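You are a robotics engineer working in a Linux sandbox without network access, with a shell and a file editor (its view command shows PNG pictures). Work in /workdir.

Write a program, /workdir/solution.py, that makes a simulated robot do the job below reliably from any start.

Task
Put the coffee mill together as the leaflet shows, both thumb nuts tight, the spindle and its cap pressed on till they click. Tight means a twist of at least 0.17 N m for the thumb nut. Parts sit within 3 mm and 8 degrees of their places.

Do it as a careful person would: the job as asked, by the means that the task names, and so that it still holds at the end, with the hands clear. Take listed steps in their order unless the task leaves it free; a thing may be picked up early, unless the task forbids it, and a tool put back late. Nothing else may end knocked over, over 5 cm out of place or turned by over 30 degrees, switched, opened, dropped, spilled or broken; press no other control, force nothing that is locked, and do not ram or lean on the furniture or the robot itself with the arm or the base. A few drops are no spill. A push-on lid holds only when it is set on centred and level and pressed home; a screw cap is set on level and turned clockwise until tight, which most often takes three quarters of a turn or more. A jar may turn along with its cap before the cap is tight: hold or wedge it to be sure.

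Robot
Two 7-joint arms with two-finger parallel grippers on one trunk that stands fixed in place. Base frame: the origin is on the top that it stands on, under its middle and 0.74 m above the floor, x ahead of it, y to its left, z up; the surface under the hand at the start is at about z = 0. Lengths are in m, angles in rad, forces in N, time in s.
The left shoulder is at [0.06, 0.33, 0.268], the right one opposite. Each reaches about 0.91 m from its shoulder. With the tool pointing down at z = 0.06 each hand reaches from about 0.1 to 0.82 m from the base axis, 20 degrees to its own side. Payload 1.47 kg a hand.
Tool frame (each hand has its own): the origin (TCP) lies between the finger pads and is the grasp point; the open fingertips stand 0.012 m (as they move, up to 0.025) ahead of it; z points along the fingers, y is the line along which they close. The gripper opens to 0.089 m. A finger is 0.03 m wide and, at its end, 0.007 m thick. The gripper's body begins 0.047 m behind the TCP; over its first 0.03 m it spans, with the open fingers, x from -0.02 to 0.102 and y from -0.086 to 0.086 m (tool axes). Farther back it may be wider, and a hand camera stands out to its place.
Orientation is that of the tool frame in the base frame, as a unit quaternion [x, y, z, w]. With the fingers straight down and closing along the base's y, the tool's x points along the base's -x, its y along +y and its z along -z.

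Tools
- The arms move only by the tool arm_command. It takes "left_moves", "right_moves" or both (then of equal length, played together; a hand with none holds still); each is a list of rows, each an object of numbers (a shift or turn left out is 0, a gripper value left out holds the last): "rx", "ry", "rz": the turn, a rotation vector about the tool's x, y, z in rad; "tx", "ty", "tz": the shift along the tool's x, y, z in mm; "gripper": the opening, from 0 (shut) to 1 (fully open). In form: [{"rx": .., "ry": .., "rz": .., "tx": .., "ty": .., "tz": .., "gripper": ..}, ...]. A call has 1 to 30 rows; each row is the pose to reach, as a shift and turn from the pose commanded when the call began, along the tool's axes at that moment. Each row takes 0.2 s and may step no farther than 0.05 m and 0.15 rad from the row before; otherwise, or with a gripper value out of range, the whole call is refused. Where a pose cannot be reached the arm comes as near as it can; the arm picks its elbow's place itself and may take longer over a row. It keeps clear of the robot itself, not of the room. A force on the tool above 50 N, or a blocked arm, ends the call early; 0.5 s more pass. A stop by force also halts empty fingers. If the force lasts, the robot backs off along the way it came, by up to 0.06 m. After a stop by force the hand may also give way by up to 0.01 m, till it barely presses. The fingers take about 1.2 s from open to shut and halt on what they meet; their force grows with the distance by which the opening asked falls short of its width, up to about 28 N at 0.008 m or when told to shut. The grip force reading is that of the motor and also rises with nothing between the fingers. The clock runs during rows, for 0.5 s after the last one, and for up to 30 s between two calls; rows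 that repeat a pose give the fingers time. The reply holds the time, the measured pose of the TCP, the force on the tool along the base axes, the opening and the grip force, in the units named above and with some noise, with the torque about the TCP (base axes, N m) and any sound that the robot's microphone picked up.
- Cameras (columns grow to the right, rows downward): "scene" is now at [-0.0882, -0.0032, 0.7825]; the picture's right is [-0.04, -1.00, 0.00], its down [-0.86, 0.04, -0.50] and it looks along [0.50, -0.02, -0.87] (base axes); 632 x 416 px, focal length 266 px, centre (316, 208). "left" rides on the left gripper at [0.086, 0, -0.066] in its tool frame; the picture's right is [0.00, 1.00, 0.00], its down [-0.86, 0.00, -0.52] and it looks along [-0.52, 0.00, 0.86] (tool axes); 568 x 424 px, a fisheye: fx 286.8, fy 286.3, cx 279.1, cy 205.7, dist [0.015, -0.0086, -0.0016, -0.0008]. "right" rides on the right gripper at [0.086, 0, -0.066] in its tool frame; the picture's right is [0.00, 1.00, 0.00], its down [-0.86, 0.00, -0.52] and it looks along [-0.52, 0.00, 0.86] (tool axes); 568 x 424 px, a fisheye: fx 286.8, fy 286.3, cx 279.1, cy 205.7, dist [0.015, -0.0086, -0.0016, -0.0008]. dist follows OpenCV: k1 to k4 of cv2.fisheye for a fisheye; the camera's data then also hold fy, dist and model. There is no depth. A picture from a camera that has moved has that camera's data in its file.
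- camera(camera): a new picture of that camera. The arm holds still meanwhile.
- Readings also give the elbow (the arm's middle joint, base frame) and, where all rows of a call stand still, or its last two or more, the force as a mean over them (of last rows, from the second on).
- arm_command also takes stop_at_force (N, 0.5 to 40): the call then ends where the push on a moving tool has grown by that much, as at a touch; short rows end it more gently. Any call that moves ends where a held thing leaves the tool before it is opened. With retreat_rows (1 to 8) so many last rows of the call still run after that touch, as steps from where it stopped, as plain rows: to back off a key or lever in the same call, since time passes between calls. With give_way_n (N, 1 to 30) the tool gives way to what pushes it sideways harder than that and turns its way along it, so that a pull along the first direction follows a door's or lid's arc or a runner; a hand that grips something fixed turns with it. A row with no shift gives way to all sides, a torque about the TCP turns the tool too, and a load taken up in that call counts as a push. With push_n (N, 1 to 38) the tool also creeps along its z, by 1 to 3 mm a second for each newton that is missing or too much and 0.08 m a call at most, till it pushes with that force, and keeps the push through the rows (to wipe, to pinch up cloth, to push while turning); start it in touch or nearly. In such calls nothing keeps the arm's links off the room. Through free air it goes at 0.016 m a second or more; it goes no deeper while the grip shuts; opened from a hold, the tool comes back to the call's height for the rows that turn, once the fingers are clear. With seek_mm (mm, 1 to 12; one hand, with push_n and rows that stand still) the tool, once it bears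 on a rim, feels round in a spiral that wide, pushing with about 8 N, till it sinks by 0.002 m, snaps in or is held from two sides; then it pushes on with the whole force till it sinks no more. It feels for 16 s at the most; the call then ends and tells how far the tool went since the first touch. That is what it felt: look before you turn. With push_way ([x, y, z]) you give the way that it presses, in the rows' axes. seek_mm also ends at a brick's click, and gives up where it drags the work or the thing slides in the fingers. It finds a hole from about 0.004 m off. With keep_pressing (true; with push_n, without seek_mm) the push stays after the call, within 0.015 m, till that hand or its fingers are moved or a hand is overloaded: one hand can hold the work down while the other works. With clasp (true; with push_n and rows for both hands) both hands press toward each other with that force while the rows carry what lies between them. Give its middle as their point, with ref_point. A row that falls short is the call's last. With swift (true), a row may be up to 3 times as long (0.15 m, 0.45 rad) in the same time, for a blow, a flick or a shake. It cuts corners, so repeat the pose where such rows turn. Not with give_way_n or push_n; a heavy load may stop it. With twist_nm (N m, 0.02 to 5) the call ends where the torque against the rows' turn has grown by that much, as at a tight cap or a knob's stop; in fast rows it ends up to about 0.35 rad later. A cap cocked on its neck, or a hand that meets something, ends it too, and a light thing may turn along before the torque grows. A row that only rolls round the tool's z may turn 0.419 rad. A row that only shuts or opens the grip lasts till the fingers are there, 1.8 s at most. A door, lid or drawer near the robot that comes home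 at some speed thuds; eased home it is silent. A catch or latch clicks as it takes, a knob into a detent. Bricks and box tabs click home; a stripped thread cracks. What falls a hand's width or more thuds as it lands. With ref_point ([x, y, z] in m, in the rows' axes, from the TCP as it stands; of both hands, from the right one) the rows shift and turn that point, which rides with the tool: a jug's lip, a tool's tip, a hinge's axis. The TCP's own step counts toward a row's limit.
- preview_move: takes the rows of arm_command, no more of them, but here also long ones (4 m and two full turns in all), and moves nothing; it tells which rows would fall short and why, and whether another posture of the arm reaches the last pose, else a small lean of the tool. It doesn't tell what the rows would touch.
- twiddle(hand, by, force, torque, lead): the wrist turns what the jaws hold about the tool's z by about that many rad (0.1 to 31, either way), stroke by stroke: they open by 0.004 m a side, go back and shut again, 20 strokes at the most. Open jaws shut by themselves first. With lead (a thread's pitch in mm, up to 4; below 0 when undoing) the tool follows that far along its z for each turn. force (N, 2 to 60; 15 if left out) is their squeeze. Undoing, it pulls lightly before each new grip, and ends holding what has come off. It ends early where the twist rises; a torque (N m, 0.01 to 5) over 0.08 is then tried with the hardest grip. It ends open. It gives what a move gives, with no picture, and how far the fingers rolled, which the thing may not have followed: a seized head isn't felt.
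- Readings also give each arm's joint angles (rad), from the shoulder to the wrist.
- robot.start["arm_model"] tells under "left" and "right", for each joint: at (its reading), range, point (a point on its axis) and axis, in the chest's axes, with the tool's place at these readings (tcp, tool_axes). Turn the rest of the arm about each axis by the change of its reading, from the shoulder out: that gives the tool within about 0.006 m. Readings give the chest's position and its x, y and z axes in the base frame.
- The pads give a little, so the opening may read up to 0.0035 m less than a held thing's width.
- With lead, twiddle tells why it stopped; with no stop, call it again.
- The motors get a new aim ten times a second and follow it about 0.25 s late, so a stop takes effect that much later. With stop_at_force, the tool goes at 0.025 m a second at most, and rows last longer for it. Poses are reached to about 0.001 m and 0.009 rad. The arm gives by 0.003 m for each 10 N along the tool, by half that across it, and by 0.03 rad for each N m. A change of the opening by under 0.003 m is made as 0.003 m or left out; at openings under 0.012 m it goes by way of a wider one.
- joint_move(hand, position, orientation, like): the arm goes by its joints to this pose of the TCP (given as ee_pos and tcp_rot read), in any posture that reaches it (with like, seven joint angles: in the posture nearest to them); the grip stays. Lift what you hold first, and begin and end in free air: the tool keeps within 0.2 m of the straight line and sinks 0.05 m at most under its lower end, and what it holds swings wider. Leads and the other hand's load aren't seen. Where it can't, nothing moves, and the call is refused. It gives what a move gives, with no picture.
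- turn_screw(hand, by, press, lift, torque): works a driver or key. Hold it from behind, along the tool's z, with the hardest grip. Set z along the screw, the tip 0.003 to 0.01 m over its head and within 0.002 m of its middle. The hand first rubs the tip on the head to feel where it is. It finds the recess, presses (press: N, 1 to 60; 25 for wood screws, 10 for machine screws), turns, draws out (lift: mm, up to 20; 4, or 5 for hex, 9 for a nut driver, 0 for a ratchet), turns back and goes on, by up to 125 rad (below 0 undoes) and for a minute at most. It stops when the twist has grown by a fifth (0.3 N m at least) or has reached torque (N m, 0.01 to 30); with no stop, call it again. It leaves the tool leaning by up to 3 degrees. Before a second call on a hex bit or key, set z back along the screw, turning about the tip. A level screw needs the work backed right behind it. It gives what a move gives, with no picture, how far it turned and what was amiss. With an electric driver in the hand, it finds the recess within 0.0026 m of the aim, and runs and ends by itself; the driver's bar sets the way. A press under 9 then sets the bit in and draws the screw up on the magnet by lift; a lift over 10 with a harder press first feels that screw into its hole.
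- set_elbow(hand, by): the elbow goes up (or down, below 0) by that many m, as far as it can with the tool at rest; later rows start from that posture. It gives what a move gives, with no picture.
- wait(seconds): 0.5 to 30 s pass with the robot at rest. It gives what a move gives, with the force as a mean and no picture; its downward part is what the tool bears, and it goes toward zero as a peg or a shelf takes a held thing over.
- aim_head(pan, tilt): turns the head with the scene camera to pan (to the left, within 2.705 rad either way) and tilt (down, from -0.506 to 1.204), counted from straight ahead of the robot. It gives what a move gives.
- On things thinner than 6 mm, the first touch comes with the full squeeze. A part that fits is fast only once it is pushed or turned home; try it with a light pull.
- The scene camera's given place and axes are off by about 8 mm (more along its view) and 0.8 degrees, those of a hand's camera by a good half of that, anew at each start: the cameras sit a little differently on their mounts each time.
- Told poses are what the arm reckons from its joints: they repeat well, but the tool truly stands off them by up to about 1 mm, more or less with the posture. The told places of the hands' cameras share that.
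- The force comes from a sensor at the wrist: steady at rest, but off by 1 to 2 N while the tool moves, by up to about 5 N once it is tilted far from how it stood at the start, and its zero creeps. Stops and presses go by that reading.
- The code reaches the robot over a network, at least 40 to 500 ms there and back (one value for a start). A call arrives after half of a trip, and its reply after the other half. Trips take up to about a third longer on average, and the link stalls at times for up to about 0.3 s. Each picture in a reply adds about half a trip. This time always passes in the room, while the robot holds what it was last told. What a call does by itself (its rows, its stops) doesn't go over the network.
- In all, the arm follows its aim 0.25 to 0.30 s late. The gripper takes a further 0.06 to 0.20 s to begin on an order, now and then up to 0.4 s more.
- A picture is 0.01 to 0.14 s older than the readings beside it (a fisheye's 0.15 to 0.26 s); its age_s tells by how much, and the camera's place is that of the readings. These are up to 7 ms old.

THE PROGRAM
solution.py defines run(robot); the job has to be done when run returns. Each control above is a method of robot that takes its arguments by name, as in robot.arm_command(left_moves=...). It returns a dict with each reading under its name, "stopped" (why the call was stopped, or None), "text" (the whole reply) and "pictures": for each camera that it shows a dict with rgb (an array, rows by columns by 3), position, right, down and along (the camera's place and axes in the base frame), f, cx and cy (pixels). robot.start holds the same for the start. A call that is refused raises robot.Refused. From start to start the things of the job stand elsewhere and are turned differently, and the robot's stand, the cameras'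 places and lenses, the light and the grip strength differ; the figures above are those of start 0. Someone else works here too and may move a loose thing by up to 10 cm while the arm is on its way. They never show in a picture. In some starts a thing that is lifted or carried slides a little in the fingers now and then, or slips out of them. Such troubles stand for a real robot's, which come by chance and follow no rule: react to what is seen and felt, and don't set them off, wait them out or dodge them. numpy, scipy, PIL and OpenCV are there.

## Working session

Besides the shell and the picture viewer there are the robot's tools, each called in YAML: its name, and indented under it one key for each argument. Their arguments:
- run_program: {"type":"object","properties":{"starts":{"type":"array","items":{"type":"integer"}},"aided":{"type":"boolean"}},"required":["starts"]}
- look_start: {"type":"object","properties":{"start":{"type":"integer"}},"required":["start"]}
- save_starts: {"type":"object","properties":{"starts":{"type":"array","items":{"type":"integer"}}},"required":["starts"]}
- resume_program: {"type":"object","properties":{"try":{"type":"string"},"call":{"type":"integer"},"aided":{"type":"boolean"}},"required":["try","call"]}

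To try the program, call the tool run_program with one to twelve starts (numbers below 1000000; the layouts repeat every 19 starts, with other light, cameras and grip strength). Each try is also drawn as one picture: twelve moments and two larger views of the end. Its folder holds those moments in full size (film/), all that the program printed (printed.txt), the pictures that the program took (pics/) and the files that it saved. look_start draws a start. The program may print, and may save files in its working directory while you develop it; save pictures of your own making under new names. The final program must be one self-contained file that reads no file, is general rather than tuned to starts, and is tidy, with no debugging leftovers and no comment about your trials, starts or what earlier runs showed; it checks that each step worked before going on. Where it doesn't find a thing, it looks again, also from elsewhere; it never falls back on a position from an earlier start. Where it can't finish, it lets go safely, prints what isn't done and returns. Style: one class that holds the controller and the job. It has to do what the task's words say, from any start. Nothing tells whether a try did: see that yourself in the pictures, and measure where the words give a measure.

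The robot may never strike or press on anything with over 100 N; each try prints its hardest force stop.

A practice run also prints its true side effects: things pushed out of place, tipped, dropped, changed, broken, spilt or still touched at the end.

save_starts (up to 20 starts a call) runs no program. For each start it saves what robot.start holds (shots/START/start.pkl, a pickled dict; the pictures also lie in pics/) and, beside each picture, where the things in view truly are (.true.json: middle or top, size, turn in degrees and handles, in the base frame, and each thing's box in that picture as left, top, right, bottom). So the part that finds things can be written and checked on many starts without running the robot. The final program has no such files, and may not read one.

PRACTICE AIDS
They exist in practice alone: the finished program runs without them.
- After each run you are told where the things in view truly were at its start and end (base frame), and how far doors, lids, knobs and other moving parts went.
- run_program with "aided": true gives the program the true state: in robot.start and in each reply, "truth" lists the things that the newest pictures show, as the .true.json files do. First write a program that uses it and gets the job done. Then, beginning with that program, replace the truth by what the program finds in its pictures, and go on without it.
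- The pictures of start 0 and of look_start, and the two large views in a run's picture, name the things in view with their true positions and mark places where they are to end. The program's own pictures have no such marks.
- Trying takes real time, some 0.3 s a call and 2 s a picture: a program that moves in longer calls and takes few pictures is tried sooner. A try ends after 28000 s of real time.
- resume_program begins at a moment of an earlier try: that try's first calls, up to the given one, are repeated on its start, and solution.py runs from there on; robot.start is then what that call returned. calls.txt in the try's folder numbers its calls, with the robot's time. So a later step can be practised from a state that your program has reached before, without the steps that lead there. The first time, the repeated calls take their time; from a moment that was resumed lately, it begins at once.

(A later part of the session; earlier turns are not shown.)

run_program:
  starts: [0]
  aided: true

```text
start 0: the program ran to its end; ended at 324 s after 228 calls; force stops 0; side effects: none; picture: runs/004_start0/film.png
truly, at the start (base frame, m): coffee mill case middle [0.284, -0.033, 0.072], turned -100.0 degrees; grounds box middle [0.286, 0.11, 0.027], turned -116.0 degrees; cone burr middle [0.441, 0.22, 0.02], turned 150.0 degrees; ring burr middle [0.452, 0.311, 0.02], turned 108.0 degrees; burr spring middle [0.394, 0.229, 0.019], turned -29.0 degrees; thrust washer middle [0.31, 0.2, 0.018], turned -90.0 degrees; copper hopper middle [0.18, 0.239, 0.025], turned -135.0 degrees; bridge bar middle [0.46, -0.25, 0.02], turned -90.0 degrees; grind collar middle [0.461, -0.463, 0.009], turned 127.0 degrees; crank arm middle [0.47, -0.373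, 0.021], turned 89.0 degrees; crank grip middle [0.224, -0.293, 0.018], turned 90.0 degrees; mill spindle middle [0.46, 0.115, 0.063], turned -90.0 degrees; thumb nut middle [0.632, -0.347, 0.007], turned 39.0 degrees; thumb nut middle [0.35, -0.366, 0.015], turned 177.0 degrees; spindle cap middle [0.358, -0.281, 0.016], turned -89.0 degrees; blue crank board middle [0.38, -0.295, 0.01], turned -90.0 degrees
truly, at the end (base frame, m): coffee mill case middle [0.284, -0.033, 0.072], turned -100.0 degrees; grounds box middle [0.287, 0.109, 0.027], turned -117.0 degrees; cone burr middle [0.441, 0.22, 0.02], turned 150.0 degrees; ring burr middle [0.452, 0.311, 0.02], turned 108.0 degrees; burr spring middle [0.394, 0.229, 0.019], turned -29.0 degrees; thrust washer middle [0.31, 0.2, 0.018], turned -90.0 degrees; copper hopper middle [0.18, 0.239, 0.025], turned -135.0 degrees; bridge bar middle [0.46, -0.25, 0.02], turned -90.0 degrees; grind collar middle [0.461, -0.463, 0.009], turned 127.0 degrees; crank arm middle [0.47, -0.373, 0.021], turned 89.0 degrees; crank grip middle [0.224, -0.293, 0.018], turned 90.0 degrees; mill spindle middle [0.46, 0.116, 0.063], turned -90.0 degrees; thumb nut middle [0.632, -0.347, 0.007], turned 39.0 degrees; thumb nut middle [0.35, -0.366, 0.015], turned 177.0 degrees; spindle cap middle [0.358, -0.281, 0.016], turned -89.0 degrees; blue burr board middle [0.38, 0.195, 0.017], turned -90.0 degrees
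jm stopped stopped (left hand): the arm was blocked (forearm on something outside); the commanded pose is now the measured one
stopped stopped in row 3 (left hand): the arm was blocked (forearm on something outside); the commanded pose is now the measured one
jm stopped stopped (left hand): the arm was blocked (forearm on something outside); the commanded pose is now the measured one
stopped stopped in row 3 (left hand): the arm was blocked (forearm on something outside); the commanded pose is now the measured one
```

```bash
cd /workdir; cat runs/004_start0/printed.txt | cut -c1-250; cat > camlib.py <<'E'
import numpy as np, cv2
def basis(p): return np.c_[p['right'],p['down'],p['along']]
def project(p,X):
    c=(np.asarray(X,float)-p['position'])@basis(p)
    if 'dist' not in p: return c[...,:2]/c[...,2:]*p['f']+[p['cx'],p['cy']]
    r=np.hypot(c[...,0],c[...,1])+1e-12; t=np.arctan2(r,c[...,2]); k=p['dist']; t2=t*t
    s=t*(1+t2*(k[0]+t2*(k[1]+t2*(k[2]+t2*k[3]))))/r
    return np.stack([c[...,0]*s*p['f']+p['cx'],c[...,1]*s*p['fy']+p['cy']],-1)
def crop(p,t,half,n=600,gain=1.0):
    """virtual pinhole view centred on t, up = base z, half-width `half` m at t"""
    t=np.array(t,float); a=t-p['position']; a/=np.linalg.norm(a)
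    r=np.cross(a,[0,0,1.]) if abs(a[2])<0.97 else -np.array(p['right']); r=r-a*(r@a); r/=np.linalg.norm(r); dn=np.cross(a,r)
    g=(np.arange(n)+.5)/n*2*half-half
    X=t+g[None,:,None]*r+g[:,None,None]*dn
    uv=project(p,X).astype(np.float32)
    im=cv2.remap(p['rgb'],uv[...,0],uv[...,1],cv2.INTER_CUBIC)
    im=(255*np.clip(im/255.*gain,0,1)**0.8).astype(np.uint8)
    def to(Y):
        Y=np.asarray(Y)-p['position']; s=((t-p['position'])@a)/(Y@a); Y=Y*s[...,None]+p['position']-t
        return np.stack([(Y@r+half)/(2*half)*n-.5,(Y@dn+half)/(2*half)*n-.5],-1)
    return im,to
def save(name,ims,cols):
    h,w=ims[0].shape[:2]; rows=-(-len(ims)//cols); M=np.zeros((rows*h,cols*w,3),np.uint8)
    for i,im in enumerate(ims): M[i//cols*h:i//cols*h+h,i%cols*w:i%cols*w+w]=im
    cv2.imwrite(name,M[...,::-1])
E
python3 - <<'E'
from camlib import *
import pickle,json
S=pickle.load(open('runs/004_start0/shots.pkl','rb'))
print([ (i,s['tag']) for i,s in enumerate(S)])
save('v/case.png',[crop(s,[0.284,-0.033,0.07],0.1,600,1.5)[0] for s in [S[i] for i in (0,1,2,4,5,6)]],3)
E
```

```text
jm stopped stopped (left hand): the arm was blocked (forearm on something outside); the commanded pose is now the measured one
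stopped stopped in row 3 (left hand): the arm was blocked (forearm on something outside); the commanded pose is now the measured one
jm stopped stopped (left hand): the arm was blocked (forearm on something outside); the commanded pose is now the measured one
stopped stopped in row 3 (left hand): the arm was blocked (forearm on something outside); the commanded pose is now the measured one
[(0, 'case'), (1, 'case'), (2, 'case'), (3, 'case'), (4, 'case'), (5, 'case'), (6, 'case'), (7, 'bridge bar'), (8, 'bridge bar'), (9, 'bridge bar'), (10, 'grind collar'), (11, 'grind collar'), (12, 'grind collar'), (13, 'crank arm'), (14, 'crank arm'), (15, 'crank arm'), (16, 'crank grip'), (17, 'crank grip'), (18, 'crank grip'), (19, 'thumb nut'), (20, 'thumb nut'), (21, 'thumb nut'), (22, 'spindle cap'), (23, 'spindle cap'), (24, 'spindle cap'), (25, 'grounds box'), (26, 'grounds box'), (27, 'grounds box'), (28, 'cone burr'), (29, 'cone burr'), (30, 'cone burr'), (31, 'ring burr'), (32, 'ring burr'), (33, 'ring burr'), (34, 'burr spring'), (35, 'burr spring'), (36, 'burr spring'), (37, 'thrust washer'), (38, 'thrust washer'), (39, 'thrust washer'), (40, 'copper hopper'), (41, 'copper hopper'), (42, 'copper hopper'), (43, 'mill spindle'), (44, 'mill spindle'), (45, 'mill spindle')]
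```

View /workdir/v/case.png

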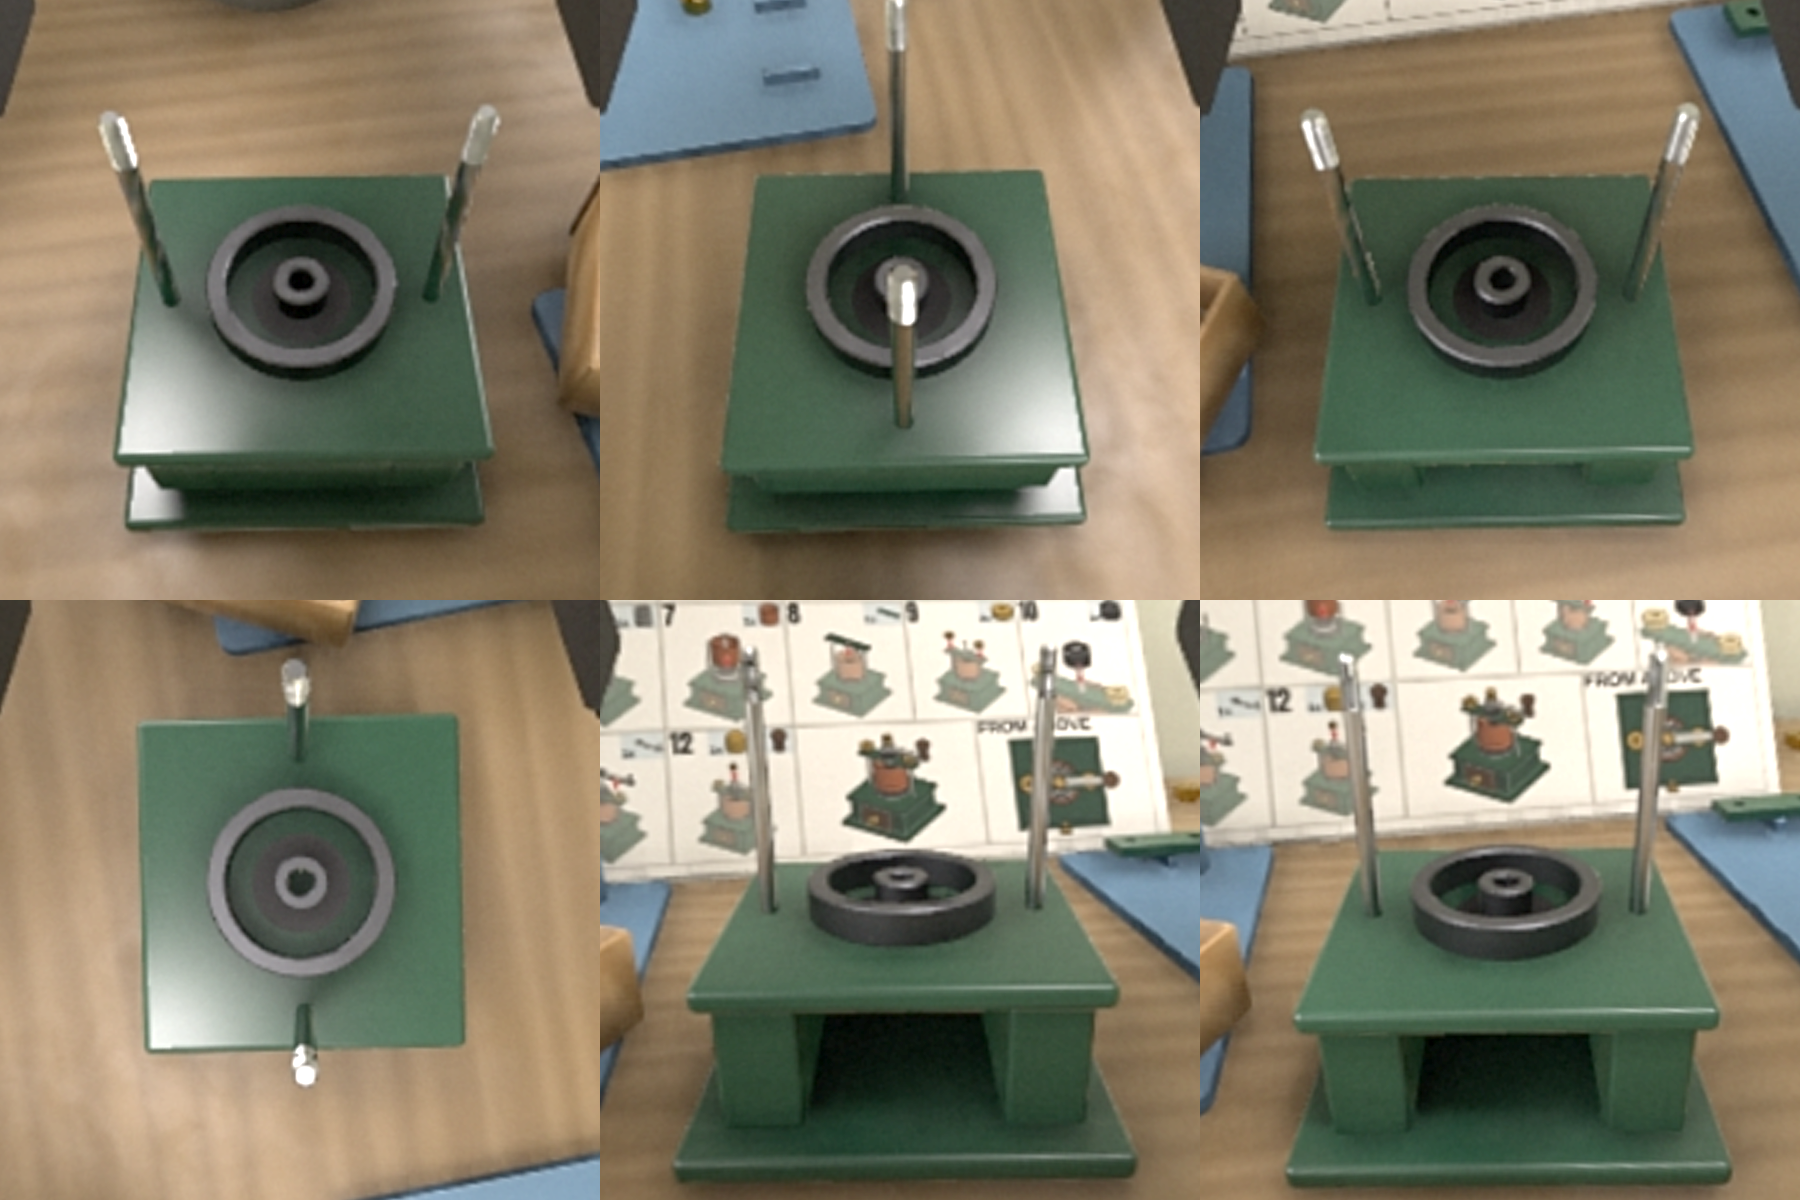

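```bash
cd /workdir; python3 - <<'E'
from camlib import *
import pickle,json
S=pickle.load(open('runs/004_start0/shots.pkl','rb'))
T={t['name']:t for t in json.load(open('shots/0/pics/000_scene.true.json'))['things']}
T['thumb nut']['centre']=[0.35,-0.366,0.015]
def cr(i,n=300):
    s=S[i]; t=T[s['tag']]; c=list(t['centre']); h=max(t['size'])*0.6+0.006
    if s['tag']=='mill spindle': h=0.065
    return crop(s,c,h,n,1.5)[0]
save('v/p1.png',[cr(i) for i in range(7,25)],6)
save('v/p2.png',[cr(i) for i in range(25,46)],6)
E
```

```text
(no output)
```

View /workdir/v/p1.png

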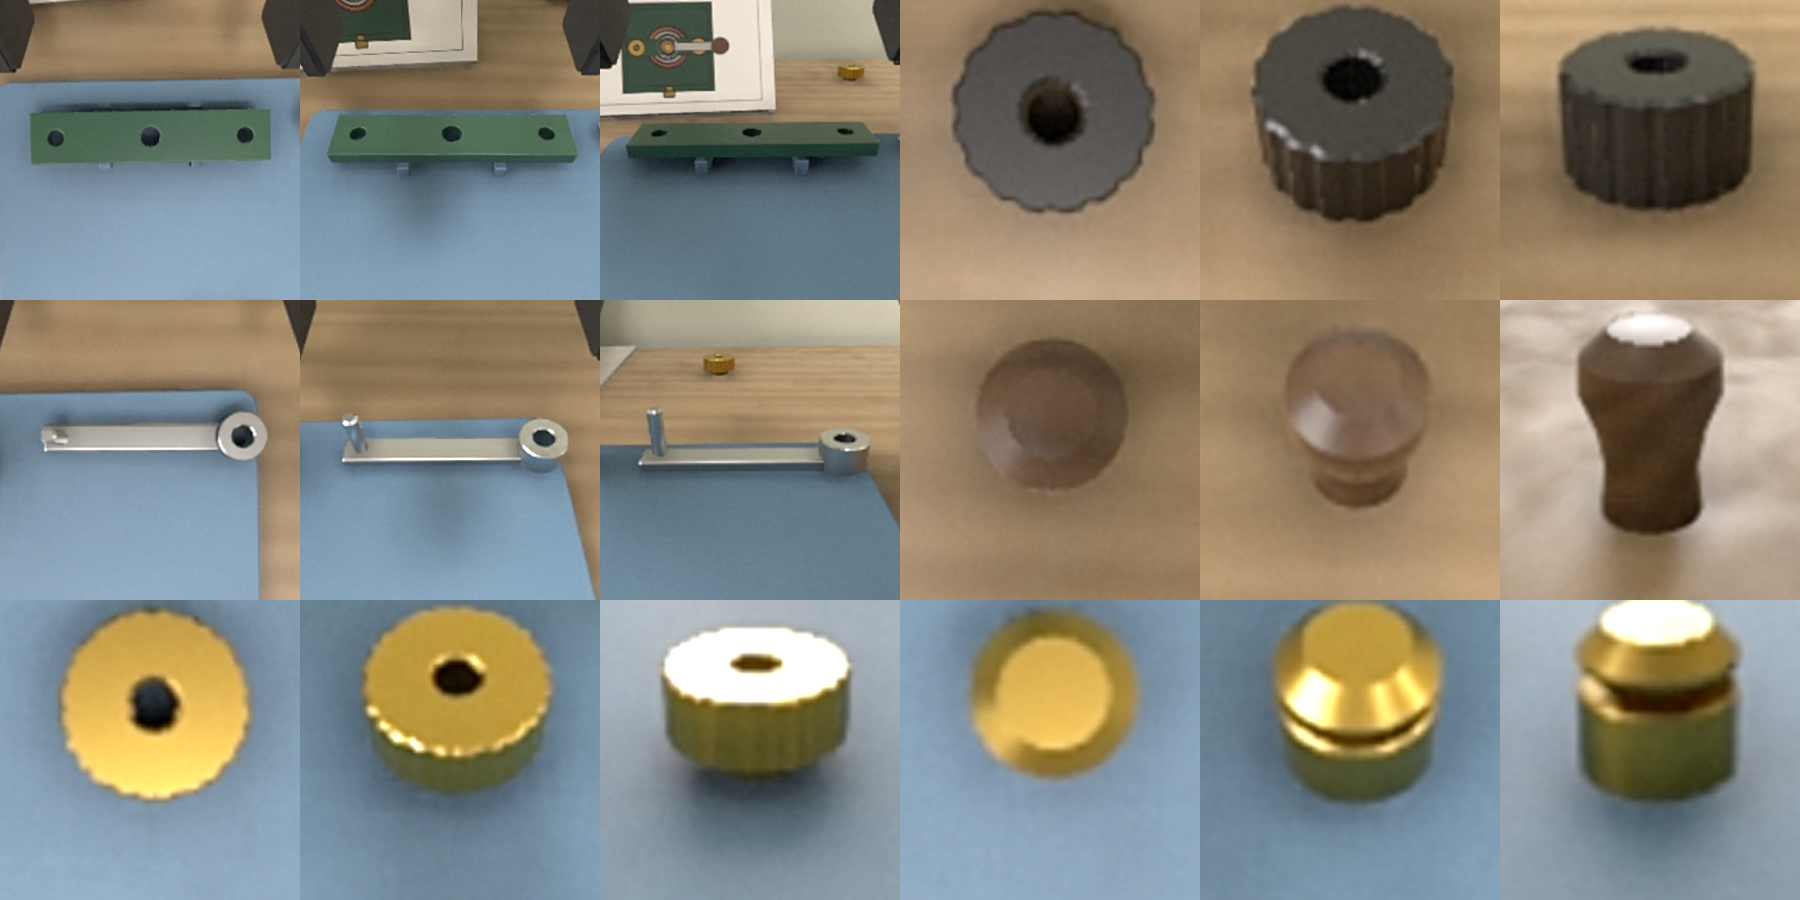

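View /workdir/v/p2.png

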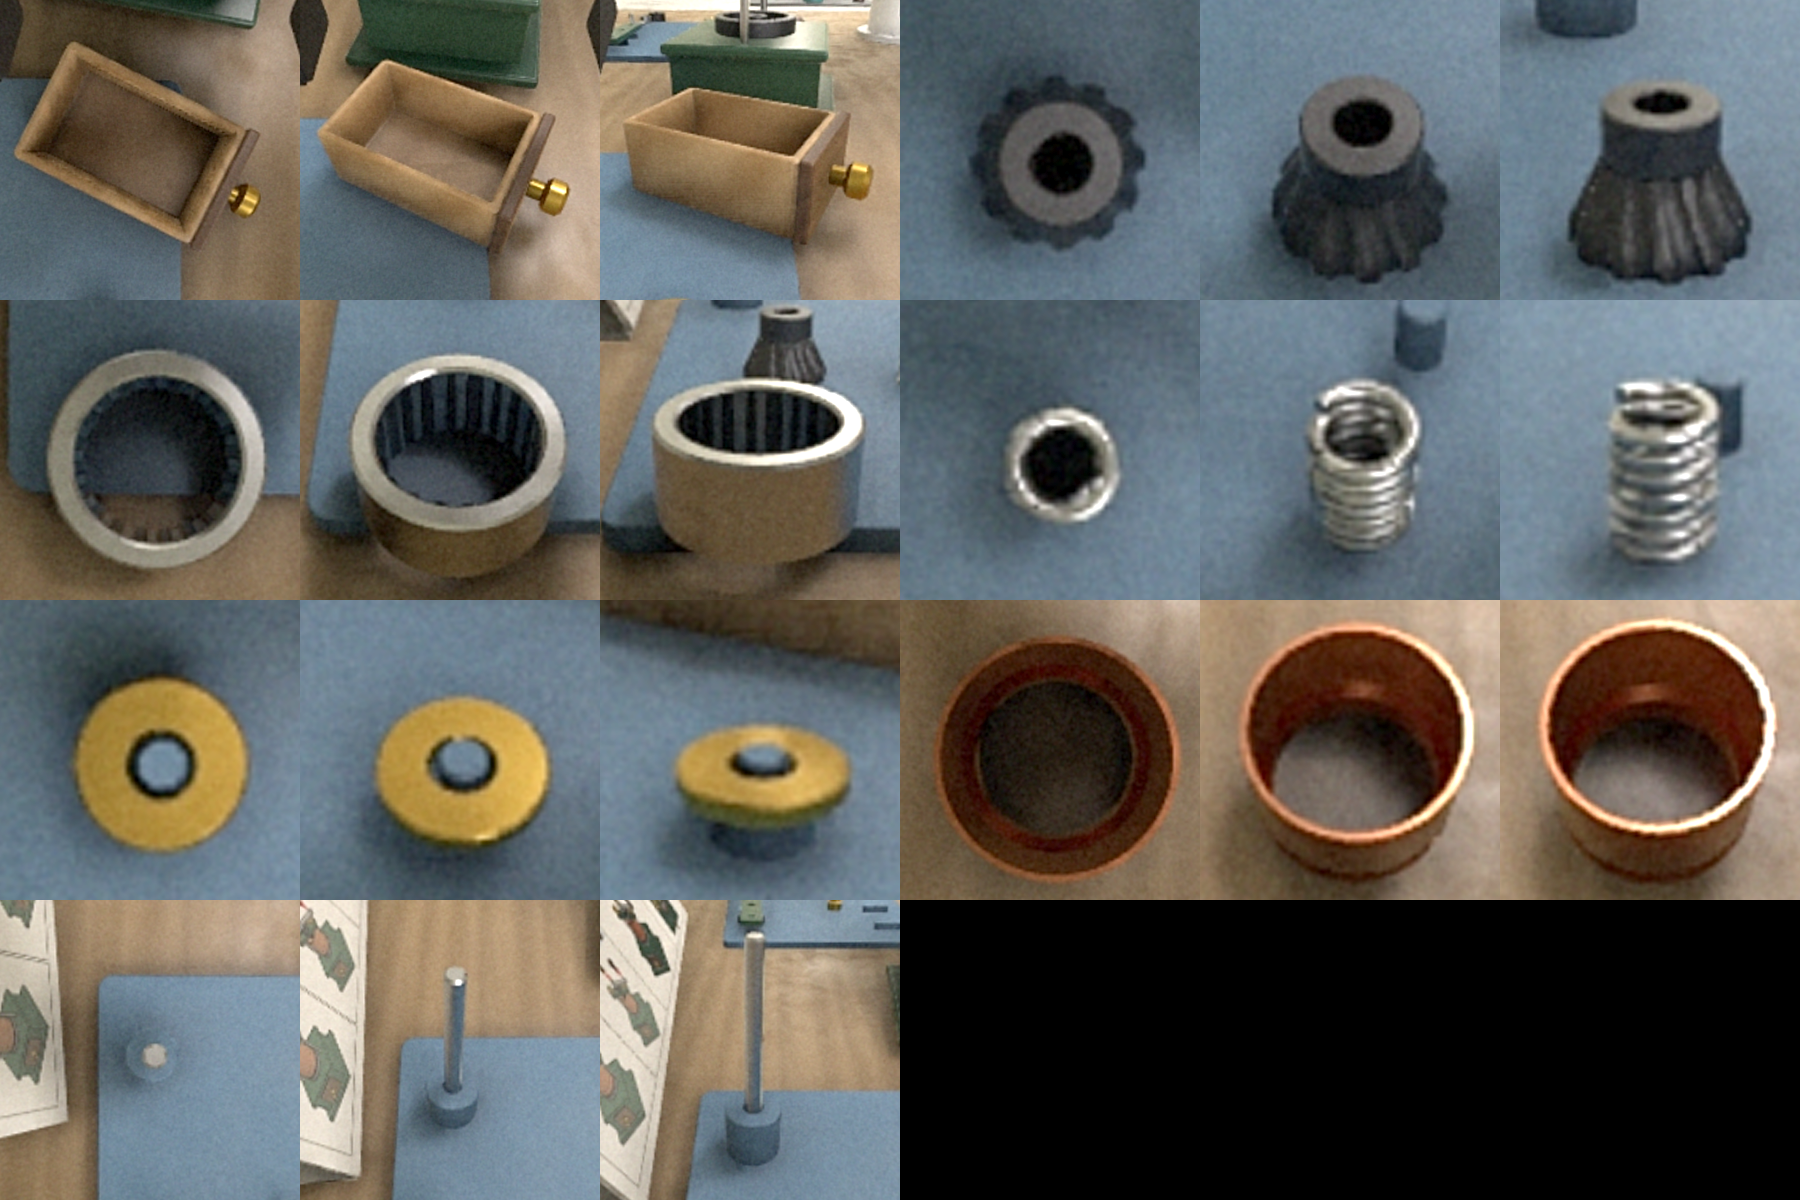

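```bash
cd /workdir
mkdir -p src; cat > src/a_head.py <<'E'
import itertools
from functools import lru_cache
from types import SimpleNamespace as Record

import cv2
import numpy as np
from scipy import ndimage
from scipy.spatial.transform import Rotation

EX, EY, EZ = np.eye(3)
DEG = np.pi / 180


# ---------------------------------------------------------------- rigid motions

def pose(at=(0, 0, 0), axes=None):
    T = np.eye(4)
    T[:3, 3] = at
    if axes is not None:
        T[:3, :3] = axes
    return T


def turn(vector):
    return Rotation.from_rotvec(np.asarray(vector, float)).as_matrix()


def turn_of(R):
    return Rotation.from_matrix(R[:3, :3]).as_rotvec()


def spin(vector):
    return pose(axes=turn(vector))


def shifted(T, by):
    return pose(by) @ T


def nudged(T, step):
    """T shifted by step[:3] and turned by step[3:], both along its own axes."""
    return T @ pose(step[:3], turn(step[3:]))


def inverse(T):
    return pose(-T[:3, :3].T @ T[:3, 3], T[:3, :3].T)


def step_between(A, B):
    D = inverse(A) @ B
    return np.r_[D[:3, 3], turn_of(D)]


def apply(T, points):
    return np.asarray(points, float) @ T[:3, :3].T + T[:3, 3]


def length(v):
    return np.sqrt(np.sum(np.square(v), -1))


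def unit(v):
    v = np.asarray(v, float)
    return v / (length(v)[..., None] + 1e-12)


def level_way(heading):
    return np.array([np.cos(heading), np.sin(heading), 0.0])


def heading_of(v):
    return np.arctan2(v[1], v[0])


def angle_between(a, b):
    return np.arccos(np.clip(unit(a) @ unit(b), -1, 1))


def swing(a, b):
    """The least turn that takes direction a to direction b."""
    axis = np.cross(a, b)
    if length(axis) < 1e-9:
        axis = np.cross(a, EX if abs(unit(a)[0]) < 0.9 else EY)
    return turn(unit(axis) * angle_between(a, b))


def tool_axes(heading, lean=0.0):
    """Fingers down, the camera's side toward heading; lean tips the wrist toward that side."""
    x = level_way(heading)
    return np.c_[x, np.cross(-EZ, x), -EZ] @ turn(-lean * EY)


E
cat > src/b_shapes.py <<'E'
# ---------------------------------------------------------------- shapes

def block(x, y, z, stuff):
    low, high = np.array([x, y, z], float).T
    return Record(round=False, frame=pose((low + high) / 2), half=(high - low) / 2, stuff=stuff,
                  holes=[])


def tube(z, radius, stuff, bore=0.0, frame=np.eye(4)):
    """A cylinder or, with two radii, a cone along the frame's z."""
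    radii = np.broadcast_to(np.array(radius, float), 2)
    return Record(round=True, frame=frame @ pose((0, 0, np.mean(z))), radii=radii, stuff=stuff,
                  half=np.array([radii.max(), radii.max(), (z[1] - z[0]) / 2]),
                  holes=[(0.0, bore)] if bore else [])


def drilled(solid, *holes):
    solid.holes = list(holes)
    return solid


def depth_in(solid, points):
    """Roughly the distance of points from a solid's surface, above zero inside."""
    x, y, z = np.moveaxis((points - solid.frame[:3, 3]) @ solid.frame[:3, :3], -1, 0)
    depth = solid.half[2] - np.abs(z)
    if solid.round:
        share = np.clip(z / (2 * solid.half[2]) + 0.5, 0, 1)
        radius = solid.radii[0] + share * (solid.radii[1] - solid.radii[0])
        depth = np.minimum(depth, radius - np.sqrt(x * x + y * y))
    else:
        depth = np.minimum(depth, np.minimum(solid.half[0] - np.abs(x), solid.half[1] - np.abs(y)))
    for at, bore in solid.holes:
        depth = np.minimum(depth, np.sqrt((x - at) ** 2 + y * y) - bore)
    return depth


def depth_in_any(solids, points):
    return np.max([depth_in(s, points) for s in solids], axis=0)


def placed(solids, T):
    return [Record(**{**vars(s), "frame": T @ s.frame}) for s in solids]


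def hidden(solids, points, eye):
    """Which points the solids hide from the eye."""
    ways = unit(eye - points)
    out = np.zeros(len(points), bool)
    for s in solids:
        start = (points - s.frame[:3, 3]) @ s.frame[:3, :3]
        rate = ways @ s.frame[:3, :3] + 1e-9
        a, b = (-s.half - start) / rate, (s.half - start) / rate
        enter = np.maximum(np.minimum(a, b).max(1), 0.6)
        leave = np.minimum(np.maximum(a, b).min(1), length(eye - points))
        k = np.flatnonzero((leave > enter) & ~out)
        if len(k):
            along = enter[k, None] + (leave - enter)[k, None] * np.linspace(0.02, 0.98, 16)
            probes = points[k, None] + along[..., None] * ways[k, None]
            out[k] = (depth_in(s, probes) > 0.12).any(1)
    return out


def creases(solid, gap):
    """Points along a solid's edges, with their tangents."""
    rims = [(at, bore, side) for at, bore in solid.holes for side in (-1, 1)]
    if solid.round:
        rims += [(0, solid.radii[0], -1), (0, solid.radii[1], 1)]
    for at, radius, side in rims:
        a = np.linspace(0, 2 * np.pi, max(16, int(2 * np.pi * radius / gap)), endpoint=False)
        yield (np.c_[at + radius * np.cos(a), radius * np.sin(a), 0 * a + side * solid.half[2]],
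               np.c_[-np.sin(a), np.cos(a), 0 * a])
    if not solid.round:
        for axis, u, v in itertools.product(range(3), (-1, 1), (-1, 1)):
            n = max(1, int(2 * solid.half[axis] / gap))
            points = np.roll(np.c_[(np.arange(n) + 0.5) * 2 / n - 1, [u] * n, [v] * n], axis, 1)
            yield points * solid.half, np.tile(np.eye(3)[axis], (n, 1))


def flanks(solid, eye, gap):
    """Points along the two lines where a round solid's side turns away from the eye."""
    x, y, z = apply(inverse(solid.frame), eye)
    slope = (solid.radii[1] - solid.radii[0]) / (2 * solid.half[2])
    cosine = (solid.radii.mean() + slope * z) / (np.hypot(x, y) + 1e-9)
    n = int(2 * solid.half[2] / gap + 0.5)
    if abs(cosine) < 0.98 and n:
        h = ((np.arange(n) + 0.5) * 2 / n - 1) * solid.half[2]
        for side in (-1, 1):
            out = level_way(np.arctan2(y, x) + side * np.arccos(cosine))
            yield (np.outer(solid.radii.mean() + slope * h, out) + np.outer(h, EZ),
                   np.tile(unit(slope * out + EZ), (n, 1)))


def gathered(solids, curves):
    found = [(apply(s.frame, p), t @ s.frame[:3, :3].T) for s in solids for p, t in curves(s)]
    if not found:
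        return np.zeros((0, 3)), np.zeros((0, 3))
    return np.concatenate([p for p, _ in found]), np.concatenate([t for _, t in found])


def shape(*solids, gap=1.5):
    """A rigid thing made of solids, with the edges where its surface truly bends."""
    points, tangents = gathered(solids, lambda s: creases(s, gap))
    u = unit(np.cross(tangents, [0.31, 0.53, 0.79]))
    v = np.cross(tangents, u)
    a = np.linspace(0, 2 * np.pi, 24, endpoint=False)[:, None, None]
    filled = (depth_in_any(solids, points + 0.25 * (np.cos(a) * u + np.sin(a) * v)) > 0).mean(0)
    keep = (filled < 0.43) | ((filled > 0.62) & (filled < 0.9))
    return Record(solids=solids, gap=gap, points=points[keep], tangents=tangents[keep],
                  round=all(s.round for s in solids),
                  middle=(points.min(0) + points.max(0)) / 2, hull=points)


def outline(thing, eye):
    """The edges of a thing that an eye, given in the thing's frame, can see."""
    side, along = gathered([s for s in thing.solids if s.round], lambda s: flanks(s, eye, thing.gap))
    points, tangents = np.r_[thing.points, side], np.r_[thing.tangents, along]
    seen = ~hidden(thing.solids, points, eye)
    return points[seen], tangents[seen]


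E
cat > src/c_parts.py <<'E'
POST = 42.0
FORWARD = spin(EX * np.pi / 2)

SHAPES = {
    "case": shape(
        block((-65, 65), (-65, 65), (0, 8), "green"),
        block((-55, -30), (-55, 55), (8, 48), "green"),
        block((30, 55), (-55, 55), (8, 48), "green"),
        block((-30, 30), (40, 55), (8, 48), "green"),
        block((-57, 57), (-57, 57), (48, 54), "green"),
        tube((54, 66), 30, "dark", bore=24.5),
        tube((54, 66), 8, "dark", bore=4.3),
        *[tube(z, r, "steel", frame=pose((x, 0, 0))) for x in (-POST, POST)
          for z, r in (((54, 141), 3), ((141, 143), (3, 2)))], gap=3),
    "drawer": shape(
        block((-27, 27), (-42, 42), (0, 3), "wood"),
        block((-27, -24), (-42, 42), (3, 36), "wood"),
        block((24, 27), (-42, 42), (3, 36), "wood"),
        block((-24, 24), (39, 42), (3, 36), "wood"),
        block((-24, 24), (-42, -39), (3, 36), "wood"),
        block((-29, 29), (-47, -42), (0, 38), "brown"),
        tube((47, 56), 3.5, "brass", frame=pose((0, 0, 19)) @ FORWARD),
        tube((56, 66), 7, "brass", frame=pose((0, 0, 19)) @ FORWARD), gap=3),
    "spindle": shape(tube((0, 110), 4, "steel"), gap=2),
    "cone": shape(tube((0, 16), (14.5, 9), "dark", bore=4.5), tube((16, 24), 9, "dark", bore=4.5)),
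    "ring": shape(tube((0, 24), 24, "steel", bore=18.5), gap=2),
    "spring": shape(tube((0, 22), 7, "steel", bore=5)),
    "washer": shape(tube((0, 4), 12, "brass", bore=4.6)),
    "hopper": shape(tube((0, 12), 30, "copper", bore=24.5), tube((12, 50), 30, "copper", bore=28), gap=2.5),
    "bridge": shape(drilled(block((-56, 56), (-12, 12), (0, 7), "green"),
                            (-POST, 3.8), (0, 4.6), (POST, 3.8)), gap=2),
    "nut": shape(tube((0, 4), 7, "brass", bore=3.2), tube((4, 14), 12.2, "brass", bore=3.2)),
    "collar": shape(tube((0, 18), 14.7, "dark", bore=4.5)),
    "crank": shape(tube((0, 12), 9.5, "steel", bore=4.4), block((8, 83), (-5, 5), (3, 7), "steel"),
                   tube((7, 25), 3, "steel", frame=pose((78, 0, 0))), gap=2),
    "cap": shape(tube((0, 11), 8.5, "brass"), tube((11, 13), 6.5, "brass"), tube((13, 17), (8.5, 5.5), "brass")),
    "grip": shape(tube((0, 12), (9, 8.5), "brown"), tube((12, 24), (8.5, 12), "brown"),
                  tube((24, 30), 12.3, "brown"), tube((30, 35), (12.3, 7), "brown")),
}


E
cat > src/d_vision.py <<'E'
# ---------------------------------------------------------------- pictures

def make_view(picture, hand):
    """A picture with its lens, its told place and its field of edge directions."""
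    rgb = picture["rgb"].astype(np.float32)
    smooth = cv2.GaussianBlur(rgb, (0, 0), 0.7)
    tone = np.log(smooth + 14)
    gx = cv2.Scharr(tone, -1, 1, 0) / 32
    gy = cv2.Scharr(tone, -1, 0, 1) / 32
    xx, yy, xy = (gx * gx).mean(2), (gy * gy).mean(2), (gx * gy).mean(2)
    floor = 0.022 ** 2 + 2 * np.median(xx + yy)
    axes = Rotation.from_matrix(np.c_[picture["right"], picture["down"], picture["along"]])
    return Record(hand=hand, rgb=smooth, floor=floor,
                  edges=np.dstack([xx - yy, 2 * xy]) / (xx + yy + floor)[..., None],
                  told=pose(1000 * np.asarray(picture["position"]), axes.as_matrix()),
                  focal=np.array([picture["f"], picture.get("fy", picture["f"])]),
                  centre=np.array([picture["cx"], picture["cy"]]), dist=picture.get("dist"),
                  blinds=[])


def project(view, points):
    c = (points - view.camera[:3, 3]) @ view.camera[:3, :3]
    radius = np.hypot(c[..., 0], c[..., 1]) + 1e-9
    angle = np.arctan2(radius, c[..., 2])
    if view.dist is None:
        spread = np.tan(np.minimum(angle, 1.4))
    else:
        spread = angle * np.polyval([*view.dist[::-1], 1], np.minimum(angle, 1.4) ** 2)
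    return c[..., :2] * (spread / radius)[..., None] * view.focal + view.centre


def in_picture(view, pixels, margin=4):
    size = np.array(view.rgb.shape[1::-1])
    inside = np.all((pixels > margin) & (pixels < size - 1 - margin), -1)
    return inside if view.dist is None else inside & (length(pixels - view.centre) < 290)


def sample(image, pixels):
    """The image's values at pixels, given as rows of rows."""
    return cv2.remap(image, pixels.astype(np.float32), None, cv2.INTER_LINEAR,
                     borderMode=cv2.BORDER_REPLICATE)


def traces(view, thing, T, others=()):
    """The thing's edges in a view: points, pixels, normals, and how the pixels move with the points."""
    eye = view.camera[:3, 3]
    points, tangents = outline(thing, apply(inverse(T), eye))
    points, tangents = apply(T, points), tangents @ T[:3, :3].T
    pixels = project(view, points)
    keep = in_picture(view, pixels) & ~hidden([*view.blinds, *others], points, eye)
    keep &= length(np.cross(tangents, unit(points - eye))) > 0.25
    points, tangents, pixels = points[keep], tangents[keep], pixels[keep]
    rates = (project(view, points[:, None] + 0.05 * np.eye(3)) - pixels[:, None]) / 0.05
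    along = np.einsum("nk,nkd->nd", tangents, rates)
    normals = unit(along[:, ::-1] * [1, -1])
    return Record(points=points, pixels=pixels, normals=normals, rates=rates,
                  across=np.einsum("nkd,nd->nk", rates, normals))


def edge_peaks(view, trace, reach):
    """For each traced point, the offsets along its normal at which edges lie, and their strengths."""
    steps = np.arange(-reach - 1.5, reach + 1.6, 0.5)
    normals = trace.normals[:, None]
    lines = trace.pixels[:, None] + steps[:, None] * normals
    sideways = normals[..., ::-1] * [1, -1]
    colour = sum(sample(view.rgb, lines + k * sideways) for k in (-1.2, 0, 1.2)) / 3
    change = colour[:, 2:] - colour[:, :-2]
    size = length(change)
    before, here, after = size[:, :-2], size[:, 1:-1], size[:, 2:]
    offsets = steps[2:-2] + np.clip(0.25 * (after - before) / (2 * here - before - after + 1e-6), -0.3, 0.3)
    contrast = np.mean((change / (colour[:, 1:-1] + 14))[:, 1:-1] ** 2, -1)
    strength = contrast / (contrast + view.floor) * ((here >= before) & (here > after))
    best = np.argsort(-strength, 1)[:, :5]
    return np.take_along_axis(offsets, best, 1), np.take_along_axis(strength, best, 1) ** 2


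def fit(views, thing, T, slack, reach=(6, 3, 2), others=(), prior=None, lens=None):
    """Moves a thing till its edges lie on those in the views.

    slack is how far it may stray from prior (or T): three lengths and three angles along its
    own axes. With lens, a like set of six, the common error of the views' cameras is found too.
    """
    prior = T if prior is None else prior
    stiffness = 1 / np.square(np.r_[slack, [1e-6] * 6 if lens is None else lens])
    error, support, count = np.eye(4), 0.0, 0
    for span in reach:
        rows, offsets, strengths = [], [], []
        for view in views:
            view = Record(**{**vars(view), "camera": view.camera @ error})
            trace = traces(view, thing, T, others)
            if len(trace.points):
                pulls = [(trace.across @ F[:3, :3], apply(inverse(F), trace.points)) for F in (T, view.camera)]
                own, eye = (np.c_[a, np.cross(p, a)] for a, p in pulls)
                rows.append(np.c_[own, -eye])
                peaks = edge_peaks(view, trace, span)
                offsets.append(peaks[0])
                strengths.append(peaks[1])
        if not rows:
            return Record(pose=T, support=0.0, count=0, error=error, spread=np.array(slack, float))
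        J, offsets, strengths = map(np.concatenate, (rows, offsets, strengths))
        strayed = np.r_[step_between(prior, T), step_between(np.eye(4), error)]
        step = np.zeros(12)
        for width in np.geomspace(0.6 * span, max(0.2 * span, 0.55), 8):
            misses = offsets - (J @ step)[:, None]
            odds = strengths * np.exp(-0.5 * (misses / width) ** 2)
            weights = odds / (odds.sum(1, keepdims=True) + 0.15)
            trust = weights.sum(1) / (3 * width) ** 2
            H = (J.T * trust) @ J + np.diag(stiffness)
            pull = J.T @ (weights * misses).sum(1) / (3 * width) ** 2
            step += np.linalg.solve(H, pull - stiffness * (strayed + step))
        T, error = nudged(T, step[:6]), nudged(error, step[6:])
        support, count = float(odds.max(1).mean()), len(J)
    return Record(pose=T, support=support, count=count, error=error,
                  spread=np.sqrt(np.diag(np.linalg.inv(H)))[:6])


E
cat > lib.py <<'E'
import glob as _g, os as _o
for _f in sorted(_g.glob('/workdir/src/[a-y]_*.py')):
    exec(compile(open(_f).read(), _f, 'exec'), globals())
import pickle, json, time
NAMES={'coffee mill case':'case','grounds box':'drawer','cone burr':'cone','ring burr':'ring','burr spring':'spring','thrust washer':'washer','copper hopper':'hopper','bridge bar':'bridge','grind collar':'collar','crank arm':'crank','crank grip':'grip','mill spindle':'spindle','thumb nut':'nut','spindle cap':'cap'}
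def truth_pose(t):
    n=NAMES[t['name']]; R=turn(EZ*t['yaw']*DEG)
    return pose(1000*np.array(t['centre'])-R@SHAPES[n].middle,R)
def crop(view,t,half,n=400,gain=1.4,things=(),raw=None):
    t=np.array(t,float); e=view.camera[:3,3]; a=unit(t-e)
    r=np.cross(a,EZ) if abs(a[2])<0.97 else -view.camera[:3,0]; r=unit(r-a*(r@a)); dn=np.cross(a,r)
    g=(np.arange(n)+.5)/n*2*half-half
    im=cv2.remap(view.rgb,project(view,t+g[None,:,None]*r+g[:,None,None]*dn).astype(np.float32),None,cv2.INTER_CUBIC)
    im=np.ascontiguousarray((255*np.clip(im/255.*gain,0,1)**0.8).astype(np.uint8))
    for k,(th,T) in enumerate(things):
        Y=traces(view,th,T).points-e; Y=Y*(((t-e)@a)/(Y@a))[:,None]+e-t
        for u,v in zip((Y@r+half)/(2*half)*n-.5,(Y@dn+half)/(2*half)*n-.5):
            cv2.circle(im,(int(u*8),int(v*8)),8,[(255,0,255),(0,255,0),(0,255,255)][k%3],-1,cv2.LINE_AA,3)
    return im
def save(name,ims,cols):
    h,w=ims[0].shape[:2]; rows=-(-len(ims)//cols); M=np.zeros((rows*h,cols*w,3),np.uint8)
    for i,im in enumerate(ims): M[i//cols*h:i//cols*h+h,i%cols*w:i%cols*w+w]=im
    cv2.imwrite(name,M[...,::-1])
np.set_printoptions(precision=2,suppress=True,linewidth=170)
E
cat > t_dims.py <<'E'
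from lib import *
S=pickle.load(open('runs/004_start0/shots.pkl','rb'))
V=[make_view(s,s['hand']) for s in S]
for h in ('left','right'):
    M=np.array([step_between(pose(1000*s['tool'][0],s['tool'][1]),v.told) for s,v in zip(S,V) if v.hand==h])
    print(h,'mount',np.round(M.mean(0),4).tolist(),np.round(M.std(0),4).tolist())
for v in V: v.camera=v.told
T=pose((284,-33,0),turn(EZ*-100*DEG))
t0=time.time()
r=fit(V[:7],SHAPES['case'],T,[5,5,.1,1e-4,1e-4,.05],reach=(10,8,6,4,3,2),lens=[4,4,4,.01,.01,.01])
print(time.time()-t0,r.pose[:3,3],r.support,step_between(np.eye(4),r.error)*[1,1,1,57,57,57])
for v in V: v.camera=v.told@r.error
save('v/case.png',[crop(V[i],(284,-33,70),100,600,things=[(SHAPES['case'],r.pose)]) for i in (0,1,2,4,5,6)],3)
E
python3 t_dims.py
```

```text
left mount [86.897, 0.3552, -65.1312, -0.4248, -0.4273, 1.5304] [0.5373, 0.1261, 0.2093, 0.0013, 0.001, 0.0013]
right mount [86.4011, -0.3561, -65.969, -0.4249, -0.4257, 1.5306] [0.3665, 0.3953, 0.1568, 0.0014, 0.0015, 0.0008]
0.339083194732666 [284.3  -33.81   0.11] 0.284317872997018 [-0.69 -0.33  5.08  1.93  0.29  0.64]
```

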